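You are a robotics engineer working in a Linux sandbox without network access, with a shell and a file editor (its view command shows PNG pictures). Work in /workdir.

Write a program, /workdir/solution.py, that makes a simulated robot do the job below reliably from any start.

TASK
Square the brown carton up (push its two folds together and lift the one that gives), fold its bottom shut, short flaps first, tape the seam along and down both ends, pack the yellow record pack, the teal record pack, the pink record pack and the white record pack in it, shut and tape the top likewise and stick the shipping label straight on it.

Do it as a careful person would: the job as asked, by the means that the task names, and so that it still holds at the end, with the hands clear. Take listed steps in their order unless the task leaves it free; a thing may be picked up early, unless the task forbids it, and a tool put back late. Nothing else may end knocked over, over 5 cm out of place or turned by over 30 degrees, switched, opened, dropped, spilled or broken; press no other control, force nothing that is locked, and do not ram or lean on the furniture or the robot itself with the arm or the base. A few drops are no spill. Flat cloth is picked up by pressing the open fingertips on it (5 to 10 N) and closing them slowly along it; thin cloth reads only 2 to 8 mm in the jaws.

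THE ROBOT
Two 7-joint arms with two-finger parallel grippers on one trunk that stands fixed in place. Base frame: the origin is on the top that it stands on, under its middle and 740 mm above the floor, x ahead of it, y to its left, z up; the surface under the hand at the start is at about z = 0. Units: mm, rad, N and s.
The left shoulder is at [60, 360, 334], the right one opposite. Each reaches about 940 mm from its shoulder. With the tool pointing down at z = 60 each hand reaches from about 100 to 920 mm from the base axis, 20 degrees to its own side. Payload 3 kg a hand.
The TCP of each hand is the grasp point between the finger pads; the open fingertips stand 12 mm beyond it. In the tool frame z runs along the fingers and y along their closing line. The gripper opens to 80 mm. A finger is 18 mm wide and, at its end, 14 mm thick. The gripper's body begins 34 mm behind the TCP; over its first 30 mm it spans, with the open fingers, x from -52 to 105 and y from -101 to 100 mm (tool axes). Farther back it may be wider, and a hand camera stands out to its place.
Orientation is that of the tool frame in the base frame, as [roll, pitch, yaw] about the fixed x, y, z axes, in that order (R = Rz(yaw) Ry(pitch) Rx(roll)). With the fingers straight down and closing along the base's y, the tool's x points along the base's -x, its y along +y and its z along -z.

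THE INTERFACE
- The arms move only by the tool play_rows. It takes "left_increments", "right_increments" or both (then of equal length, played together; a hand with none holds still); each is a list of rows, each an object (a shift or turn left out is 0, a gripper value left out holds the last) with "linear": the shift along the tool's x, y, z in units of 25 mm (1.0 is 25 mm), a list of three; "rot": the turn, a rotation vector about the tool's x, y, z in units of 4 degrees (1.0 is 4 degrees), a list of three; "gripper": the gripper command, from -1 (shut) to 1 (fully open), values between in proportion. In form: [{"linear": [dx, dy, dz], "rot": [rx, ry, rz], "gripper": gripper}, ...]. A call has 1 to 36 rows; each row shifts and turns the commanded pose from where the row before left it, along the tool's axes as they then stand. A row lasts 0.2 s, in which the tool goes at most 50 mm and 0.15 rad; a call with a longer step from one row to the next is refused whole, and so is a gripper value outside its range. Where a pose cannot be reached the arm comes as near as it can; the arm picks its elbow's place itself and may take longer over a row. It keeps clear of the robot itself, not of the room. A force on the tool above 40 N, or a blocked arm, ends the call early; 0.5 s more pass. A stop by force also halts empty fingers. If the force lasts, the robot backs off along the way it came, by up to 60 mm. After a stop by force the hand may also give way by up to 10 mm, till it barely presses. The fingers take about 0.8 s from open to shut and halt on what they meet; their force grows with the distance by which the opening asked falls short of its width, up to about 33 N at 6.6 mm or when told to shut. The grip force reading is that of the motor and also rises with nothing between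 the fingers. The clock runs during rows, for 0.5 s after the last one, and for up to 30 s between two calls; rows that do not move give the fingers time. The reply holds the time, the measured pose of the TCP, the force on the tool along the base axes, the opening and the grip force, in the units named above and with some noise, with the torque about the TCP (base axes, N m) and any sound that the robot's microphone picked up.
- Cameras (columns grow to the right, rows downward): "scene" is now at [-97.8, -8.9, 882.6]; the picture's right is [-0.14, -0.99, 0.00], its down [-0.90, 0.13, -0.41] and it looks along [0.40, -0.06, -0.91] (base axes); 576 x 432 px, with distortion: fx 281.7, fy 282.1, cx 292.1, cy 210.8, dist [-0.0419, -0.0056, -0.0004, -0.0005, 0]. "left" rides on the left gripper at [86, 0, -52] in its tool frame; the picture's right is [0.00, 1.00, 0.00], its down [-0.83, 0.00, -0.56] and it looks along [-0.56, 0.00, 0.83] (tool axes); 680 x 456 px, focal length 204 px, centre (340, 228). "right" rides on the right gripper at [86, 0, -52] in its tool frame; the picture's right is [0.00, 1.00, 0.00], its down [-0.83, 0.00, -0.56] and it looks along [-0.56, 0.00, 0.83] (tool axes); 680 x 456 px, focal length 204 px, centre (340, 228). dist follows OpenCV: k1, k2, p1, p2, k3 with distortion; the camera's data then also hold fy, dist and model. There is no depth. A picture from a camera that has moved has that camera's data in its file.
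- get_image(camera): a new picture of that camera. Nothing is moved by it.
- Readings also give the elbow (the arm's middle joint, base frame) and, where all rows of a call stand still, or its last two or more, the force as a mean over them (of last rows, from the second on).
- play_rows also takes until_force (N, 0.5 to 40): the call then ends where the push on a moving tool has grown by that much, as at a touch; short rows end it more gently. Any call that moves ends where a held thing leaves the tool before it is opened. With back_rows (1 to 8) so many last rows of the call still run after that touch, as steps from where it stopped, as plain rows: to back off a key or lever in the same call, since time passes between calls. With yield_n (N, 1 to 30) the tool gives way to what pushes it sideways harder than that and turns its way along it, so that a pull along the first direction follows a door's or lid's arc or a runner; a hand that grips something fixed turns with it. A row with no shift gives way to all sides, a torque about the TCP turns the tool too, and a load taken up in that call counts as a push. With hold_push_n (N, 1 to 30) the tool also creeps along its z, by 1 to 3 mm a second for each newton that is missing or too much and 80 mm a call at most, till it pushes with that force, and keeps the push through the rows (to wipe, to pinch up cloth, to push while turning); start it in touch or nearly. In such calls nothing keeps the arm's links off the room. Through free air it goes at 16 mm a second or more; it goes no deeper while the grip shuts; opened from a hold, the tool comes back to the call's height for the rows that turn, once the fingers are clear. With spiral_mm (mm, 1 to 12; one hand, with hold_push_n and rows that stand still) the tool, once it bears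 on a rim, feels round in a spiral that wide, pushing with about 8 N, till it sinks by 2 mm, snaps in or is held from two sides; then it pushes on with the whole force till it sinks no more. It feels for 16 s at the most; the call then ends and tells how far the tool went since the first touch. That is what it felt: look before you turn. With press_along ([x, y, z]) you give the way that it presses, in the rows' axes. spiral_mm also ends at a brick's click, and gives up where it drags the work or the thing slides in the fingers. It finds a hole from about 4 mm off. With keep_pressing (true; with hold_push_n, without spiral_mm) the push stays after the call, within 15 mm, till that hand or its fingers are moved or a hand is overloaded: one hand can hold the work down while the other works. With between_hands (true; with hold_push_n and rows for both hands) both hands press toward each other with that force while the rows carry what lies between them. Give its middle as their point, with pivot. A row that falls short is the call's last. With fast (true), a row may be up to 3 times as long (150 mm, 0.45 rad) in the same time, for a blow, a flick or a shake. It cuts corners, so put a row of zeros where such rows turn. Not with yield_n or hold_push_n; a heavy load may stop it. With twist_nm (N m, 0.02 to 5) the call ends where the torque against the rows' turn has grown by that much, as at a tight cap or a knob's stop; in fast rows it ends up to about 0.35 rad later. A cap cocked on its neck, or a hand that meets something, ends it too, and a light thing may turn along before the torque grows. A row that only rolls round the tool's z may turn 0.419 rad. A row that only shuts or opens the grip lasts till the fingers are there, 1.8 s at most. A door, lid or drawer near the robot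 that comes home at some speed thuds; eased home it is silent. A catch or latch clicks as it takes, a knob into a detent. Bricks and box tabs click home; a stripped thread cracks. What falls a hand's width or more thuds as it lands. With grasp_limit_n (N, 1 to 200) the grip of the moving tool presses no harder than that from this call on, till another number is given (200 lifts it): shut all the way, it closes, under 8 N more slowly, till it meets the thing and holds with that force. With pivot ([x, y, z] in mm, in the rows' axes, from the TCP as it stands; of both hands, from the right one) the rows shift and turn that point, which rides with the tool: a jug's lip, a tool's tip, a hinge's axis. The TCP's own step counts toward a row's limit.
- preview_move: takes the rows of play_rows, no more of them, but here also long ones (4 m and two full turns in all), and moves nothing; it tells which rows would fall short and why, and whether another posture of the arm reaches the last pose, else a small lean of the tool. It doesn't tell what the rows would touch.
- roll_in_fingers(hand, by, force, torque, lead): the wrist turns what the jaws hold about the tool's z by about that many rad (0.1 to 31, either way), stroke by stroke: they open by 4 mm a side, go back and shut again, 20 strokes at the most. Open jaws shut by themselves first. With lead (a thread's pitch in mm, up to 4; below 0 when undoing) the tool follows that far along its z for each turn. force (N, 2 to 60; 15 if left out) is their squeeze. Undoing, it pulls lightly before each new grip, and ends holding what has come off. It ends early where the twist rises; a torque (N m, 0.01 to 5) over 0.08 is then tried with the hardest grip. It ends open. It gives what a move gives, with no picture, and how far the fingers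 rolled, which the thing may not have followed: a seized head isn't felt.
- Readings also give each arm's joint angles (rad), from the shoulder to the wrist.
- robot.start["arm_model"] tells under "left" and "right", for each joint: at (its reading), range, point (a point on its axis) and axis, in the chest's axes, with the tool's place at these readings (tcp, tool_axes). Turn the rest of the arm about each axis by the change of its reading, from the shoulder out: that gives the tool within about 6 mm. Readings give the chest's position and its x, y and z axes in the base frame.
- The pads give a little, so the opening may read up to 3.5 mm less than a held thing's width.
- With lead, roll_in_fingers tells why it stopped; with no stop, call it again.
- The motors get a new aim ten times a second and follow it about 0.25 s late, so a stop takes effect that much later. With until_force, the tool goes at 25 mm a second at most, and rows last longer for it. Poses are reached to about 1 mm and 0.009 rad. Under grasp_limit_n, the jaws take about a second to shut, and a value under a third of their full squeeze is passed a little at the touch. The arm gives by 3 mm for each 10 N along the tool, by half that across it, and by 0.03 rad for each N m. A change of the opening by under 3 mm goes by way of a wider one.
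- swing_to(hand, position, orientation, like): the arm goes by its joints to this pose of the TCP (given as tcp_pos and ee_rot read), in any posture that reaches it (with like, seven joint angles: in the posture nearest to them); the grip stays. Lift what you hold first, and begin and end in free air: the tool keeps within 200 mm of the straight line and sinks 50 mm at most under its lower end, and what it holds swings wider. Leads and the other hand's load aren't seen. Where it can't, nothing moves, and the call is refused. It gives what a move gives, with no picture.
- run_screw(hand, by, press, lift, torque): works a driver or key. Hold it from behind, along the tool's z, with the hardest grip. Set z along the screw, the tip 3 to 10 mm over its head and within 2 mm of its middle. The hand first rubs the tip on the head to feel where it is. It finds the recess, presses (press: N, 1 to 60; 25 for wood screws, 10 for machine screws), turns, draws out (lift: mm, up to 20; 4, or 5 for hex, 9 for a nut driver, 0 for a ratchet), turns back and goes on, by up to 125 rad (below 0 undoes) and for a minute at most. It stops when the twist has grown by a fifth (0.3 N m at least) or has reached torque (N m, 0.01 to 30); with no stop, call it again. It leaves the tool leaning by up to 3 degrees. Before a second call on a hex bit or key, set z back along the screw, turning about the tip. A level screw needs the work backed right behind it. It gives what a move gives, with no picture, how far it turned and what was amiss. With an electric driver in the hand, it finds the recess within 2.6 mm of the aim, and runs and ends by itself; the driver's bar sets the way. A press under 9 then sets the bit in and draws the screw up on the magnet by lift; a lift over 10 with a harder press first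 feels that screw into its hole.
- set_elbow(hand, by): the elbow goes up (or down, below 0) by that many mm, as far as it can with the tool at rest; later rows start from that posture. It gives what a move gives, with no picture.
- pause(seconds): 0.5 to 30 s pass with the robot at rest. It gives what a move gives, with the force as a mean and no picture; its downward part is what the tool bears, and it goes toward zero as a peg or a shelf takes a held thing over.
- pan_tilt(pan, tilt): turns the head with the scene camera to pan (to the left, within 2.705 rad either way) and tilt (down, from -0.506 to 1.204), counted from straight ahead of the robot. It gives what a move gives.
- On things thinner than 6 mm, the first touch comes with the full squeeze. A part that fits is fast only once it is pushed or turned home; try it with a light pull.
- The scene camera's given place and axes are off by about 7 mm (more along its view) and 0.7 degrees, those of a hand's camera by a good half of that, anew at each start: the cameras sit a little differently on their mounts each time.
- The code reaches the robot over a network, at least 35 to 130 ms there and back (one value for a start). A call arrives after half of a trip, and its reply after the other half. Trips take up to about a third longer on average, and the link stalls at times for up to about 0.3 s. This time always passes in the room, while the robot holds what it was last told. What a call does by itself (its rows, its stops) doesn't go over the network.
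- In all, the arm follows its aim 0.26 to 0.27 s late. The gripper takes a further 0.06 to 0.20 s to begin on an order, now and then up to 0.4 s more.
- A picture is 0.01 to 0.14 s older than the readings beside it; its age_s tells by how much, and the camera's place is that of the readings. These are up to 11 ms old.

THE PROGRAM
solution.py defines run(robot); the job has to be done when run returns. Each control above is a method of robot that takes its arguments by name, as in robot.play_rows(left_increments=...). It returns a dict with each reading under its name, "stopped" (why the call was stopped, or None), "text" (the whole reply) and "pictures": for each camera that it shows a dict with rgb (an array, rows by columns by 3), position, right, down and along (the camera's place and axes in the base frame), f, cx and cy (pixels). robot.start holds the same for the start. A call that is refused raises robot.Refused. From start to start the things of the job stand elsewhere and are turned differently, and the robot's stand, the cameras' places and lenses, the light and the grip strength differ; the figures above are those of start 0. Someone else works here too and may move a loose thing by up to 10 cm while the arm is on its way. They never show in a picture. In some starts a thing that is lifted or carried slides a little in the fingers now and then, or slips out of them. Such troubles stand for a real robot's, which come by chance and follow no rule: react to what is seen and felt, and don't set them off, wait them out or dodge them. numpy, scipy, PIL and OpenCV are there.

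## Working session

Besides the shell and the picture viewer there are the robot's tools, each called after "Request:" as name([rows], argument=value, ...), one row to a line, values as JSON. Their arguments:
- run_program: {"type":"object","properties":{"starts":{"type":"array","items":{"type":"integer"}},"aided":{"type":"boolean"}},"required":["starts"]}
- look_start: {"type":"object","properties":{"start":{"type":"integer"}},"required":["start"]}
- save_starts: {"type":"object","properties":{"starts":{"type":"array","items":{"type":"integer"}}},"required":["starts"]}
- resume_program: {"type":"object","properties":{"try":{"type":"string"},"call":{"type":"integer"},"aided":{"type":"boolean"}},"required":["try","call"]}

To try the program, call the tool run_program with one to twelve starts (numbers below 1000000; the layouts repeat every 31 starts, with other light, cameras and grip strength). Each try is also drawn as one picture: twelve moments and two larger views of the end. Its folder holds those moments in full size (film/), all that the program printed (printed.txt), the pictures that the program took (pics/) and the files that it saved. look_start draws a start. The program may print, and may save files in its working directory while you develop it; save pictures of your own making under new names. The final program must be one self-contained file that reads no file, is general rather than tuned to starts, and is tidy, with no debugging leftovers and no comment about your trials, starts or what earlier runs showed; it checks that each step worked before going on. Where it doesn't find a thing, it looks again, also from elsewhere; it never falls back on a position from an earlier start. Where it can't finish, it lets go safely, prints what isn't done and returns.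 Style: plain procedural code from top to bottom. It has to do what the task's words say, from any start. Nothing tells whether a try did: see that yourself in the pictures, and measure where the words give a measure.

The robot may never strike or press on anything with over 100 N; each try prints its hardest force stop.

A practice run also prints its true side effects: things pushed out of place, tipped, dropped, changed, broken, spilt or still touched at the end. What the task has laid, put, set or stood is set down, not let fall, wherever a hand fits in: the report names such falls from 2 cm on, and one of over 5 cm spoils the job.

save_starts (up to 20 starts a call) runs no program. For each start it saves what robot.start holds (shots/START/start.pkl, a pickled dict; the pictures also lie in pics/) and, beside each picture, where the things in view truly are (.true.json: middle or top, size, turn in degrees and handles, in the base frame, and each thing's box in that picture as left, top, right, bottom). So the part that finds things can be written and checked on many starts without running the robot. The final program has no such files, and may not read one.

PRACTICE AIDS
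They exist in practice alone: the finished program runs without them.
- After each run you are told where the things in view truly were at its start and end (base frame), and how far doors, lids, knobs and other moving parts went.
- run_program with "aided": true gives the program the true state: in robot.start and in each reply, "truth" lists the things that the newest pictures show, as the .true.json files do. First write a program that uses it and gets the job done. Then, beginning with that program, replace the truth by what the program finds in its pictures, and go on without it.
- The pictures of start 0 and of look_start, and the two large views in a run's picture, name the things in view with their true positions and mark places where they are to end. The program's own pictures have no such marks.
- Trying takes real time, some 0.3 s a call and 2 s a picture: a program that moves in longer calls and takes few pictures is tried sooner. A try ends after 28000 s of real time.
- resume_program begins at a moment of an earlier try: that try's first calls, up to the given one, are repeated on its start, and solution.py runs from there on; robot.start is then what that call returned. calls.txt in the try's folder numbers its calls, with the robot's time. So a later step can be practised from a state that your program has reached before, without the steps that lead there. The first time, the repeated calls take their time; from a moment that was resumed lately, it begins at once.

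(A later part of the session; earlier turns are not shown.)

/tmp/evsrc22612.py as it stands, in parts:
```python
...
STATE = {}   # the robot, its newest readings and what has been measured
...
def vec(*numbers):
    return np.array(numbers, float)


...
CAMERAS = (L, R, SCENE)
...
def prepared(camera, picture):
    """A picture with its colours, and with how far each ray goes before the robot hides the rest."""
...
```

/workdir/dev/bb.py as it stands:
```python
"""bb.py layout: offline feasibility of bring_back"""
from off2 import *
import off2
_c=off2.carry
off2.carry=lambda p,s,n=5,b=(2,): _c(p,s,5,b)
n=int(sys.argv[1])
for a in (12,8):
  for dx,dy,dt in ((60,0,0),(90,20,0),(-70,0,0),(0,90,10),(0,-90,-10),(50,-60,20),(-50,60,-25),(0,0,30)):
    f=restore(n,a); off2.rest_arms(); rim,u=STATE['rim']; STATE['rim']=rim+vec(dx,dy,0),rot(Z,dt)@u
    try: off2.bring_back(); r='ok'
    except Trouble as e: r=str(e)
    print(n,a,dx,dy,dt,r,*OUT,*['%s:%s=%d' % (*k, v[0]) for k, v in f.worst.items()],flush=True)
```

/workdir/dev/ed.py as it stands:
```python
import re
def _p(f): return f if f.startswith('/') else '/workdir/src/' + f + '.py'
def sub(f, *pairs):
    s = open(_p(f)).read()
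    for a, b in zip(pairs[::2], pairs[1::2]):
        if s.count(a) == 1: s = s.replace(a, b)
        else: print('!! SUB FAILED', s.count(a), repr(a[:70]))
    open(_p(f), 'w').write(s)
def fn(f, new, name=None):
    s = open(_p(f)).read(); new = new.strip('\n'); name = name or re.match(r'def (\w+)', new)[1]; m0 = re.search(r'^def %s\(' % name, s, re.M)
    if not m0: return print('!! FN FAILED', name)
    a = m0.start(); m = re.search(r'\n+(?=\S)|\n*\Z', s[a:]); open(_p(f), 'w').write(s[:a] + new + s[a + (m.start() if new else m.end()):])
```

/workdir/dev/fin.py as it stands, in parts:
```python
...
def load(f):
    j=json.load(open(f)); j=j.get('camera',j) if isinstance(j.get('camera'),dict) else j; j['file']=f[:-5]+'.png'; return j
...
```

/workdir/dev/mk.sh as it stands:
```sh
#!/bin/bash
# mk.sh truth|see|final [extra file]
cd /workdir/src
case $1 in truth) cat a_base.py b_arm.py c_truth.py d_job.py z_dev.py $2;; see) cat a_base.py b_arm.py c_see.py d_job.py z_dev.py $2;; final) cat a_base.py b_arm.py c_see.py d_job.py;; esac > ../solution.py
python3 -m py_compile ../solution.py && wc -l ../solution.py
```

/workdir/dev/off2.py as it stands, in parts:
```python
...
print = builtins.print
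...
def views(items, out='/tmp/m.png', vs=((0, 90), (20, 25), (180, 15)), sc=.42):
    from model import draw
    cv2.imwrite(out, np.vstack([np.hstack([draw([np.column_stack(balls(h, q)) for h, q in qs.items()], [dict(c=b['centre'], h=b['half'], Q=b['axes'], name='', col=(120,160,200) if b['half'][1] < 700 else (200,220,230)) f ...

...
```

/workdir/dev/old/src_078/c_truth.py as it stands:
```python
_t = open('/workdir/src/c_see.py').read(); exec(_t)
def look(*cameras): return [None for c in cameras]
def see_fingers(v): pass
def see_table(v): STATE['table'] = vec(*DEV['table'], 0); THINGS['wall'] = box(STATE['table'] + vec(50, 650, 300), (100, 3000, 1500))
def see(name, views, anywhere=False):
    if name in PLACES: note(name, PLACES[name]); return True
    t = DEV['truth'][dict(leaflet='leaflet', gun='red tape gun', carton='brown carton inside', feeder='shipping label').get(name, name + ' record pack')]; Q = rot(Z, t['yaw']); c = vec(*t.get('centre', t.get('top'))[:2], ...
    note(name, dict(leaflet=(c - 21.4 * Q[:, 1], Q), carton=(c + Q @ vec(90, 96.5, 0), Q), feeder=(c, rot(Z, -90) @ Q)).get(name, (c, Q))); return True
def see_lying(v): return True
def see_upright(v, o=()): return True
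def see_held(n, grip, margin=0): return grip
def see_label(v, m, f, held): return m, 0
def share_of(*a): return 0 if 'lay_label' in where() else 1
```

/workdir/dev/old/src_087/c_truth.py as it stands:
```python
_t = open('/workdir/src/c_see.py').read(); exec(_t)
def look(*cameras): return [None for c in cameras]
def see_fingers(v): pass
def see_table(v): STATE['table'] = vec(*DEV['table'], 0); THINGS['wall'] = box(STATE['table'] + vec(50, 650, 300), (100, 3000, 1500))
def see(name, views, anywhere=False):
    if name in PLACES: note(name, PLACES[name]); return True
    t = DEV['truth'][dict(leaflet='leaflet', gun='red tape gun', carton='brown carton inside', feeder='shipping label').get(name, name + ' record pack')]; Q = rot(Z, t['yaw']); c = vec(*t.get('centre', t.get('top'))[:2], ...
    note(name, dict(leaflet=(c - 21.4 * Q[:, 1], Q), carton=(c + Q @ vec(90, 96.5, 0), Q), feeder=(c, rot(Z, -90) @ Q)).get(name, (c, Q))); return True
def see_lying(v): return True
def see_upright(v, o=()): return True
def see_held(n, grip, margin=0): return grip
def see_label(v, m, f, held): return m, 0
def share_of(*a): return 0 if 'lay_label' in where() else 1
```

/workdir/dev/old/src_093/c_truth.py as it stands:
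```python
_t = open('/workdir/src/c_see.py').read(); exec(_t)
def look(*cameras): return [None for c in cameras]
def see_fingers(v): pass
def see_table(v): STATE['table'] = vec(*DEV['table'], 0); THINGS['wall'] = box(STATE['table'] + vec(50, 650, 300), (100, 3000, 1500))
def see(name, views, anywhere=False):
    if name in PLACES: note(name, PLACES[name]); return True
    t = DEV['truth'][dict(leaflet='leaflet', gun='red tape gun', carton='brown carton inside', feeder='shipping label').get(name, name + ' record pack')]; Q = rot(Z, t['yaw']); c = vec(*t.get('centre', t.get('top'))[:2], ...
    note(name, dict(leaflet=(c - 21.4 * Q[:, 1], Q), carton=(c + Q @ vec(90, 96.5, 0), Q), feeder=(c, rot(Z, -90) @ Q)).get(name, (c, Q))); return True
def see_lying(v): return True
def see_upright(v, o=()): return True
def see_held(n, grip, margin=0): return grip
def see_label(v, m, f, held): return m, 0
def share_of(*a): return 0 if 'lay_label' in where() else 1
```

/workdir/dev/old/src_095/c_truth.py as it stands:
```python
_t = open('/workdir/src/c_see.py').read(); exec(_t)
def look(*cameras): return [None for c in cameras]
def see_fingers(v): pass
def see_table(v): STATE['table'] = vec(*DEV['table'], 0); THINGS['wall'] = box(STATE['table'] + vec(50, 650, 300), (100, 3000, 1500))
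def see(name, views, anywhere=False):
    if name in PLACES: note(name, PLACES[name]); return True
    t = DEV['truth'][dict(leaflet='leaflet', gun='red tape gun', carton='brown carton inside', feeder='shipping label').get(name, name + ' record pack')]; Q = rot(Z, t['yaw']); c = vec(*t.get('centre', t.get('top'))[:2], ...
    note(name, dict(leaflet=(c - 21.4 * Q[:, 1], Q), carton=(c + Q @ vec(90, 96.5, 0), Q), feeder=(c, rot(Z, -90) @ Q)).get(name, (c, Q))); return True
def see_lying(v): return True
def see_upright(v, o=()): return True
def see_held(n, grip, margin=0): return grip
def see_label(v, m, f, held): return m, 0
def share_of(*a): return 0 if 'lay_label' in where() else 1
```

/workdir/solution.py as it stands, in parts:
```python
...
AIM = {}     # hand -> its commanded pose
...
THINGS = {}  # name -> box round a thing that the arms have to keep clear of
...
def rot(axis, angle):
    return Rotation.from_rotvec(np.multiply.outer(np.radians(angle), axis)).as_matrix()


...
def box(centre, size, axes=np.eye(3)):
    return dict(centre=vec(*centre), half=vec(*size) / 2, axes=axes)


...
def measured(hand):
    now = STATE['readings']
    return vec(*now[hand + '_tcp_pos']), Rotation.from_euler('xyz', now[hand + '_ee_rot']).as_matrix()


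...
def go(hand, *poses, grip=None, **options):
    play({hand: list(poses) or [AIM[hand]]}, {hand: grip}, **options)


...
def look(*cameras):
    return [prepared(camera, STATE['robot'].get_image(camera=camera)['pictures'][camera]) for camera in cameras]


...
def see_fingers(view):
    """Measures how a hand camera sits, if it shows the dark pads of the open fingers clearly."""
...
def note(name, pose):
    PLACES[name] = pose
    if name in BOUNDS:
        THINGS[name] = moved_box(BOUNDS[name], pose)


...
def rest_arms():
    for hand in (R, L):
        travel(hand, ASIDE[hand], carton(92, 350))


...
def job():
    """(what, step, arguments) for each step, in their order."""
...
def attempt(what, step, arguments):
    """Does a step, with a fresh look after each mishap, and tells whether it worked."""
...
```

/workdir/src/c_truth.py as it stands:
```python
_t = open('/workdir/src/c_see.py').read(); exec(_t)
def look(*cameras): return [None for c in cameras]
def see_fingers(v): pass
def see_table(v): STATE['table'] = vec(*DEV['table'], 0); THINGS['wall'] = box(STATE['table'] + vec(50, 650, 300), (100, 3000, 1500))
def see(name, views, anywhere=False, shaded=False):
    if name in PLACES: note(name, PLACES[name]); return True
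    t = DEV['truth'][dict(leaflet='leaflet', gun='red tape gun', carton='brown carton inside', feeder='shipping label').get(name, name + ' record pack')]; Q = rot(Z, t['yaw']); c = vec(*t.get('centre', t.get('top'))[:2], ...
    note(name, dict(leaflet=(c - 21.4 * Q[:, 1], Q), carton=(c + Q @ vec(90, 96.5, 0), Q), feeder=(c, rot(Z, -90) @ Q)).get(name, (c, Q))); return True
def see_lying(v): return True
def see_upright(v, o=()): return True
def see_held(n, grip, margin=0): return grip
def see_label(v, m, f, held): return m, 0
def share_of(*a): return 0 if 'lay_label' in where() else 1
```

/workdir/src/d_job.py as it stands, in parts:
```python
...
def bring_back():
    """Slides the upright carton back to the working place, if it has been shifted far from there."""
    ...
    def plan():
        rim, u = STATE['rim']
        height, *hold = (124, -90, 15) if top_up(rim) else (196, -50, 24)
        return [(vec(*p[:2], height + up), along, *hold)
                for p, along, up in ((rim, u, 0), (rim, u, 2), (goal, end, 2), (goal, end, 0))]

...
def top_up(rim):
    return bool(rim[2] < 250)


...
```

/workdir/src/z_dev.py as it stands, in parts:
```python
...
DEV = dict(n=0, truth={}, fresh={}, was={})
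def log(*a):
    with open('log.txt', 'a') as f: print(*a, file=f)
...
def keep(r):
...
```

```bash
cd /workdir/dev && cat > _e.py <<'E'
from ed import *
sub('d_job', """        height, *hold = (124, -90, 15) if top_up(rim) else (196, -50, 24)
        return [(vec(*p[:2], height + up), along, *hold)
""", """        return [(vec(*p[:2], min(rim[2] - 64, 174) + up), along, 90, -15)
""")
E
python3 _e.py; export OMP_NUM_THREADS=1; python3 bb.py 20 > /tmp/o1.txt 2>&1 & python3 bb.py 7 > /tmp/o2.txt 2>&1; wait; cat /tmp/o1.txt /tmp/o2.txt | sed 's#bring_back/<lambda>/carry/hop_both##'
cat > _t.py <<'E'
from ev import *
d=pickle.load(open('/workdir/shots/20/start.pkl','rb')); STATE.update(readings=d)
for c in CAMERAS:
    f='/workdir/runs/098_start330/pics/000_%s.json'%c; j=json.load(open(f)); j={k:(np.array(v) if isinstance(v,list) else v) for k,v in j.items()}; j['rgb']=cv2.imread(f[:-5]+'.png')[...,::-1]
    prepared(c,j); print(c,STATE[c,'table colour'].astype(float).round(3).tolist(), j['position'], d['pictures'][c]['position'])
print(json.load(open('tables.json'))['20'])
for n in (435,437): print(json.load(open(glob.glob('/workdir/runs/098_start330/pics/%d_*.json'%n)[0])))
E
python3 _t.py
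```

```text
20 12 60 0 0 ok
20 12 90 20 0 ok :c2.40 bring_back:r-leaflet=-2
20 12 -70 0 0 ok
20 12 0 90 10 ok
20 12 0 -90 -10 ok
20 12 50 -60 20 ok :c2.33 bring_back:r-leaflet=-2
20 12 -50 60 -25 ok
20 12 0 0 30 ok
20 8 60 0 0 ok
20 8 90 20 0 ok bring_back:r-leaflet=5
20 8 -70 0 0 ok :c1.35
20 8 0 90 10 ok
20 8 0 -90 -10 ok
20 8 50 -60 20 ok bring_back:r-leaflet=4
20 8 -50 60 -25 ok
20 8 0 0 30 ok :c2.49 bring_back:ownl=-4
7 12 60 0 0 ok
7 12 90 20 0 no posture of the arms reaches there :c94.82
7 12 -70 0 0 ok :c1.98 bring_back:limr=4
7 12 0 90 10 ok
7 12 0 -90 -10 ok
7 12 50 -60 20 no posture of the arms reaches there :c309.63
7 12 -50 60 -25 ok
7 12 0 0 30 ok :c2.55 bring_back:ownl=-3
7 8 60 0 0 ok
7 8 90 20 0 no posture of the arms reaches there :c9.01
7 8 -70 0 0 no posture of the arms reaches there :c11.61
7 8 0 90 10 ok
7 8 0 -90 -10 ok
7 8 50 -60 20 no posture of the arms reaches there :c38.30
7 8 -50 60 -25 no posture of the arms reaches there :c5.07
7 8 0 0 30 the left arm does not reach there
left [4.614, 0.212, 0.382] [462.8 111.9 374.7] [463.4 164.3 421.5]
right [4.617, 0.175, 0.344] [ 410.6 -292.9  458.3] [ 382.1 -233.3  399.4]
scene [4.651, 0.203, 0.371] [-99.5 -12.8 881.8] [-92.9  -6.4 873.6]
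[647, -830]
{'position': [517.0, -674.5, 336.5], 'right': [1.0, 0.0021, -0.0012], 'down': [0.0024, -0.8723, 0.4889], 'along': [0.0001, -0.4889, -0.8723], 'f': 204.3, 'cx': 340.0, 'cy': 228.0, 'age_s': 0.033}
{'position': [514.4, -675.2, 273.4], 'right': [1.0, 0.0024, -0.0012], 'down': [0.0027, -0.8722, 0.4892], 'along': [0.0002, -0.4893, -0.8722], 'f': 204.3, 'cx': 340.0, 'cy': 228.0, 'age_s': 0.048}
```

```bash
cd /workdir/dev && cat > exp_p.py <<'E'

def run(robot):
    global working_place
    log(keep(robot.start)); DEV['n']=0
    STATE.update(robot=robot, readings=robot.start); AIM.update({hand: measured(hand) for hand in (L, R)})
    for c in CAMERAS: STATE[c,'table colour']=np.array(TC[c])
    STATE['table']=vec(647,-830,0); THINGS['wall']=box(STATE['table']+vec(50,650,300),(100,3000,1500))
    note('leaflet',(vec(533,-168,0)-21.4*rot(Z,-88)[:,1],rot(Z,-88))); note('feeder',(vec(412,-483,75),rot(Z,-199))); note('gun',(vec(161,-655,29),rot(Z,22)))
    note('white',(vec(517,-749,92),rot(Z,90)))
    STATE.update(rim=(vec(306,55,208),rot(Z,2)@-Y),flaps=(0,-69,-69))
    try:
        go(R,grip=80,rest=3); views=look(L,R); see_fingers(views[0]); see_fingers(views[1])
        for s in job()[17:20]: log('STEP',attempt(*s))
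        real=working_place; working_place=lambda: (real()[0]+vec(62,15,0),rot(Z,-8)@-Y)
        rest_arms(); bring_back(); working_place=real
        log('STEP',attempt('shut',shut,()))
    except Exception: log(traceback.format_exc()[-900:])
TC={'left': [4.614, 0.212, 0.382], 'right': [4.617, 0.175, 0.344], 'scene': [4.651, 0.203, 0.371]}
E
./mk.sh see /workdir/dev/exp_p.py
```

```text
2451 ../solution.py
```

Request:
resume_program(try="098_start330", call=387, aided=true)

```text
start 330: the program ran to its end; ended at 1029 s after 116 calls; force stops 0; side effects: ds carton back top is still touched; ds carton front top is still touched; picture: runs/099_start330/film.png
truly, at the start (base frame, mm): yellow record pack middle [84.0, 123.0, 92.0], turned -96.0 degrees; brown carton inside top [115.0, -111.0, 94.0], turned -91.0 degrees; teal record pack middle [211.0, 142.0, 92.0], turned -85.0 degrees; pink record pack middle [305.0, 129.0, 92.0], turned -101.0 degrees; white record pack middle [408.0, 189.0, 92.0], turned -109.0 degrees; shipping label middle [412.0, -483.0, 75.0], turned -109.0 degrees; leaflet middle [533.0, -168.0, 133.0], turned -88.0 degrees; brown carton back top flap middle [359.0, -293.0, 12.0], turned to 0.0 degrees (shut 90.0, open 0.0); label feeder middle [437.0, -491.0, 38.0], turned -109.0 degrees; brown carton left top flap middle [357.0, -98.0, 9.0], turned to 0.0 degrees (shut 90.0, open 0.0); brown carton front top flap middle [361.0, -113.0, 2.0], turned to 0.0 degrees (shut 90.0, open 0.0)
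truly, at the end (base frame, mm): brown carton middle [405.0, 47.0, 105.0], turned -92.0 degrees; shipping label middle [412.0, -483.0, 75.0], turned -109.0 degrees; brown carton back top flap middle [267.0, 53.0, 208.0], turned to 90.0 degrees (shut 90.0, open 0.0); brown carton front top flap middle [360.0, 49.0, 208.0], turned to 90.0 degrees (shut 90.0, open 0.0); brown carton left top flap middle [316.0, 112.0, 204.0], turned to 89.7 degrees (shut 90.0, open 0.0); brown carton right top flap middle [311.0, -10.0, 204.0], turned to 89.7 degrees (shut 90.0, open 0.0); brown carton back wall middle [222.0, 55.0, 105.0], turned to 90.1 degrees (shut 90.0, open 0.0); brown carton right wall middle [309.0, -56.0, 105.0], turned to 89.9 degrees (shut 90.0, open 0.0); leaflet middle [548.0, -173.0, 133.0], turned -92.0 degrees
truly, parts that move: brown carton back top flap turns from 90 (shut) to 0 (open) degrees: 0 at the start, -129.5 to 90.2 on the way, 90 at the end; brown carton left top flap turns from 90 (shut) to 0 (open) degrees: 0 at the start, 0 to 90.9 on the way, 89.7 at the end; brown carton front top flap turns from 90 (shut) to 0 (open) degrees: 0 at the start, -128.5 to 90.3 on the way, 90 at the end; brown carton left wall turns from 90 (shut) to 0 (open) degrees: 2 at the start, 2 to 134.3 on the way, 89.9 at the end; brown carton back wall turns from 90 (shut) to 0 (open) degrees: 178 at the start, 45.7 to 178 on the way, 90.1 at the end; brown carton left bottom flap turns from 90 (shut) to 0 (open) degrees: 0 at the start, 0 to 91.5 on the way, 89.7 at the end; brown carton front bottom flap turns from 90 (shut) to 0 (open) degrees: 0 at the start, 0 to 90.2 on the way, 89.8 at the end; brown carton back bottom flap turns from 90 (shut) to 0 (open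) degrees: 0 at the start, 0 to 90.3 on the way, 89.9 at the end
Trouble in shut: no posture of the arms reaches there
```

```bash
cd /workdir/runs/099_start330; grep -v "shut\.\|look " log.txt | cut -c1-210 | head -90; grep -n LEAFLET log.txt | cut -c1-200
```

```text
bB=90 bT=-73 bw=90 fB=90 fT=-72 lB=90 lw=90
#1 796  r(264,59,341) F(0,0,0) w79   
    see#5 carton [306.  48.] -90 sh27 [  0.  -7.  -2.  -0.  -0. -74. -72.]
    share#5 pink 0.36
    share#5 pink 0.34
    share#5 pink 0.59
    share#5 pink 0.00
STEP True
#6 802 attempt/stow.white/take_pack/hop rB=90  
    see#11 white [ 516. -749.] 90 sh40 [-1.  0.  0.]
#12 810 attempt/stow.white/take_pack r(514,-754,217) F(0,1,0) w48   
    see#13 white [ 516. -749.] 90 sh40 [-0. -1. -0.]
#14 811 attempt/stow.white/take_pack r(515,-756,179) F(0,0,0) w48   
#15 813 attempt/stow.white/take_pack/grasp r(515,-756,178) F(0,0,0) w32   
#16 818 attempt/stow.white r(385,-197,490) F(0,0,-5) w32   
    see#17 carton [309.  45.] -89 sh32 [  3.  -3.   1.  -0.  -0. -75. -69.]
#18 821 attempt/stow.white r(294,55,498) F(-1,1,-6) w32   
    see#19 white [294.  55.] -89 sh33 [0. 1. 0.]
    see#19 white [294.  55.] -89 sh31 [0. 1. 0.]
#20 826 attempt/stow.white r(292,55,199) F(0,0,-5) w32   
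#21 829 attempt/stow.white/feel r(292,55,186) F(0,0,-6) w32  touch 
#22 831 attempt/stow.white/let_go r(293,55,186) F(-1,0,0) w39   
#23 832 attempt/stow.white r(293,57,230) F(0,0,0) w39   
#24 834 attempt/stow.white r(289,56,338) F(0,0,0) w39   
STEP True
    see#26 carton [307.  49.] -89 sh30 [ -2.   4.  -1.  -0.  -0. -75. -72.]
    share#26 white 0.56
    share#26 white 0.71
    share#26 white 1.00
    share#26 white 1.00
STEP True
    see#38 carton [304.  48.] -89 sh38 [ -4.  -1.  -0.  -1.  -0. -72. -66.]
#39 857 bring_back/carry l(306,190,144) F(0,1,0) w80 r(307,-95,143) F(1,1,0) w79   
#40 860 bring_back/carry l(305,172,144) F(-3,8,5) w80 r(308,-74,145) F(0,-3,1) w79   
#41 861 bring_back/carry l(305,172,144) F(-4,16,7) w80 r(308,-74,144) F(-1,-9,2) w79   
#42 863 bring_back/carry l(388,185,145) F(-6,12,3) w80 r(356,-58,146) F(-11,-16,2) w79 LEAFLET(548,-172,133 y-92)  
#43 864 bring_back/carry l(389,185,144) F(-6,13,3) w80 r(356,-58,146) F(-14,-18,8) w79   
#44 866 bring_back/carry l(396,227,144) F(0,0,0) w80 r(355,-99,144) F(0,0,0) w79   
    see#47 carton [365.  64.] -98 sh36 [ -7.  -1.   0.  -0.  -0. -72. -73.]
  COST 1587.53 attempt/shut/hop_both
PRINT Trouble in shut: no posture of the arms reaches there
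#53 885 attempt/retreat r(87,-897,385) F(-1,0,-1) w79   
#54 888 attempt/retreat l(130,953,376) F(1,0,-1) w80   
    see#58 carton [365.  64.] -98 sh34 [ -0.  -0.   0.  -1.  -0. -80. -70.]
    see#58 carton [364.  63.] -98 sh19 [ -1.  -2.  -0.  -0.  51. -79. -70.]
    see#66 carton [365.  65.] -98 sh39 [  0.   0.   0.  -0.  -0. -72. -71.]
#67 907 attempt/bring_back/carry l(385,204,144) F(0,1,0) w80 r(350,-77,144) F(0,0,0) w79   
#68 909 attempt/bring_back/carry l(383,186,144) F(-1,12,3) w80 r(352,-57,145) F(-1,-6,1) w79   
#69 911 attempt/bring_back/carry l(383,186,144) F(-1,15,3) w80 r(352,-57,144) F(-2,-9,2) w79   
#70 913 attempt/bring_back/carry l(313,174,144) F(1,10,-3) w80 r(314,-72,145) F(4,-8,2) w79   
#71 914 attempt/bring_back/carry l(314,173,144) F(-2,14,2) w80 r(314,-72,143) F(1,-7,3) w79   
#72 915 attempt/bring_back/carry l(313,214,144) F(-1,1,0) w80 r(313,-115,144) F(0,0,1) w79   
    see#75 carton [311.  50.] -90 sh36 [  1.   0.   0.  -0.  -0. -72. -74.]
  COST 0.51 attempt/shut/hop_both
    see#87 carton [311.  50.] -90 sh34 [  0.  -0.   0.  -0.  -0. -72. -70.]
    see#93 carton [311.  50.] -89 sh34 [  0.   0.   0.  -0.  50. -72. -69.]
    see#102 carton [312.  51.] -90 sh35 [  1.   0.  -0.  -1.  86. -73.  25.]
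    see#110 carton [318.  51.] -89 sh35 [ 6.  1.  0. -0. 87. 27. 25.]
    see#114 carton [313.  51.] -92 sh34 [-5. -1. -3. -0. 90. 26. 91.]
STEP True
37:#42 863 bring_back/carry l(388,185,145) F(-6,12,3) w80 r(356,-58,146) F(-11,-16,2) w79 LEAFLET(548,-172,133 y-92)  
```

```bash
cd /workdir/dev && cat > exp_q.py <<'E'

_stow=stow
def stow(name,slot,lean): _stow(name,slot+dict(yellow=3,teal=6,pink=-4,white=0)[name],lean)
E
./mk.sh see /workdir/dev/exp_q.py
```

```text
2436 ../solution.py
```

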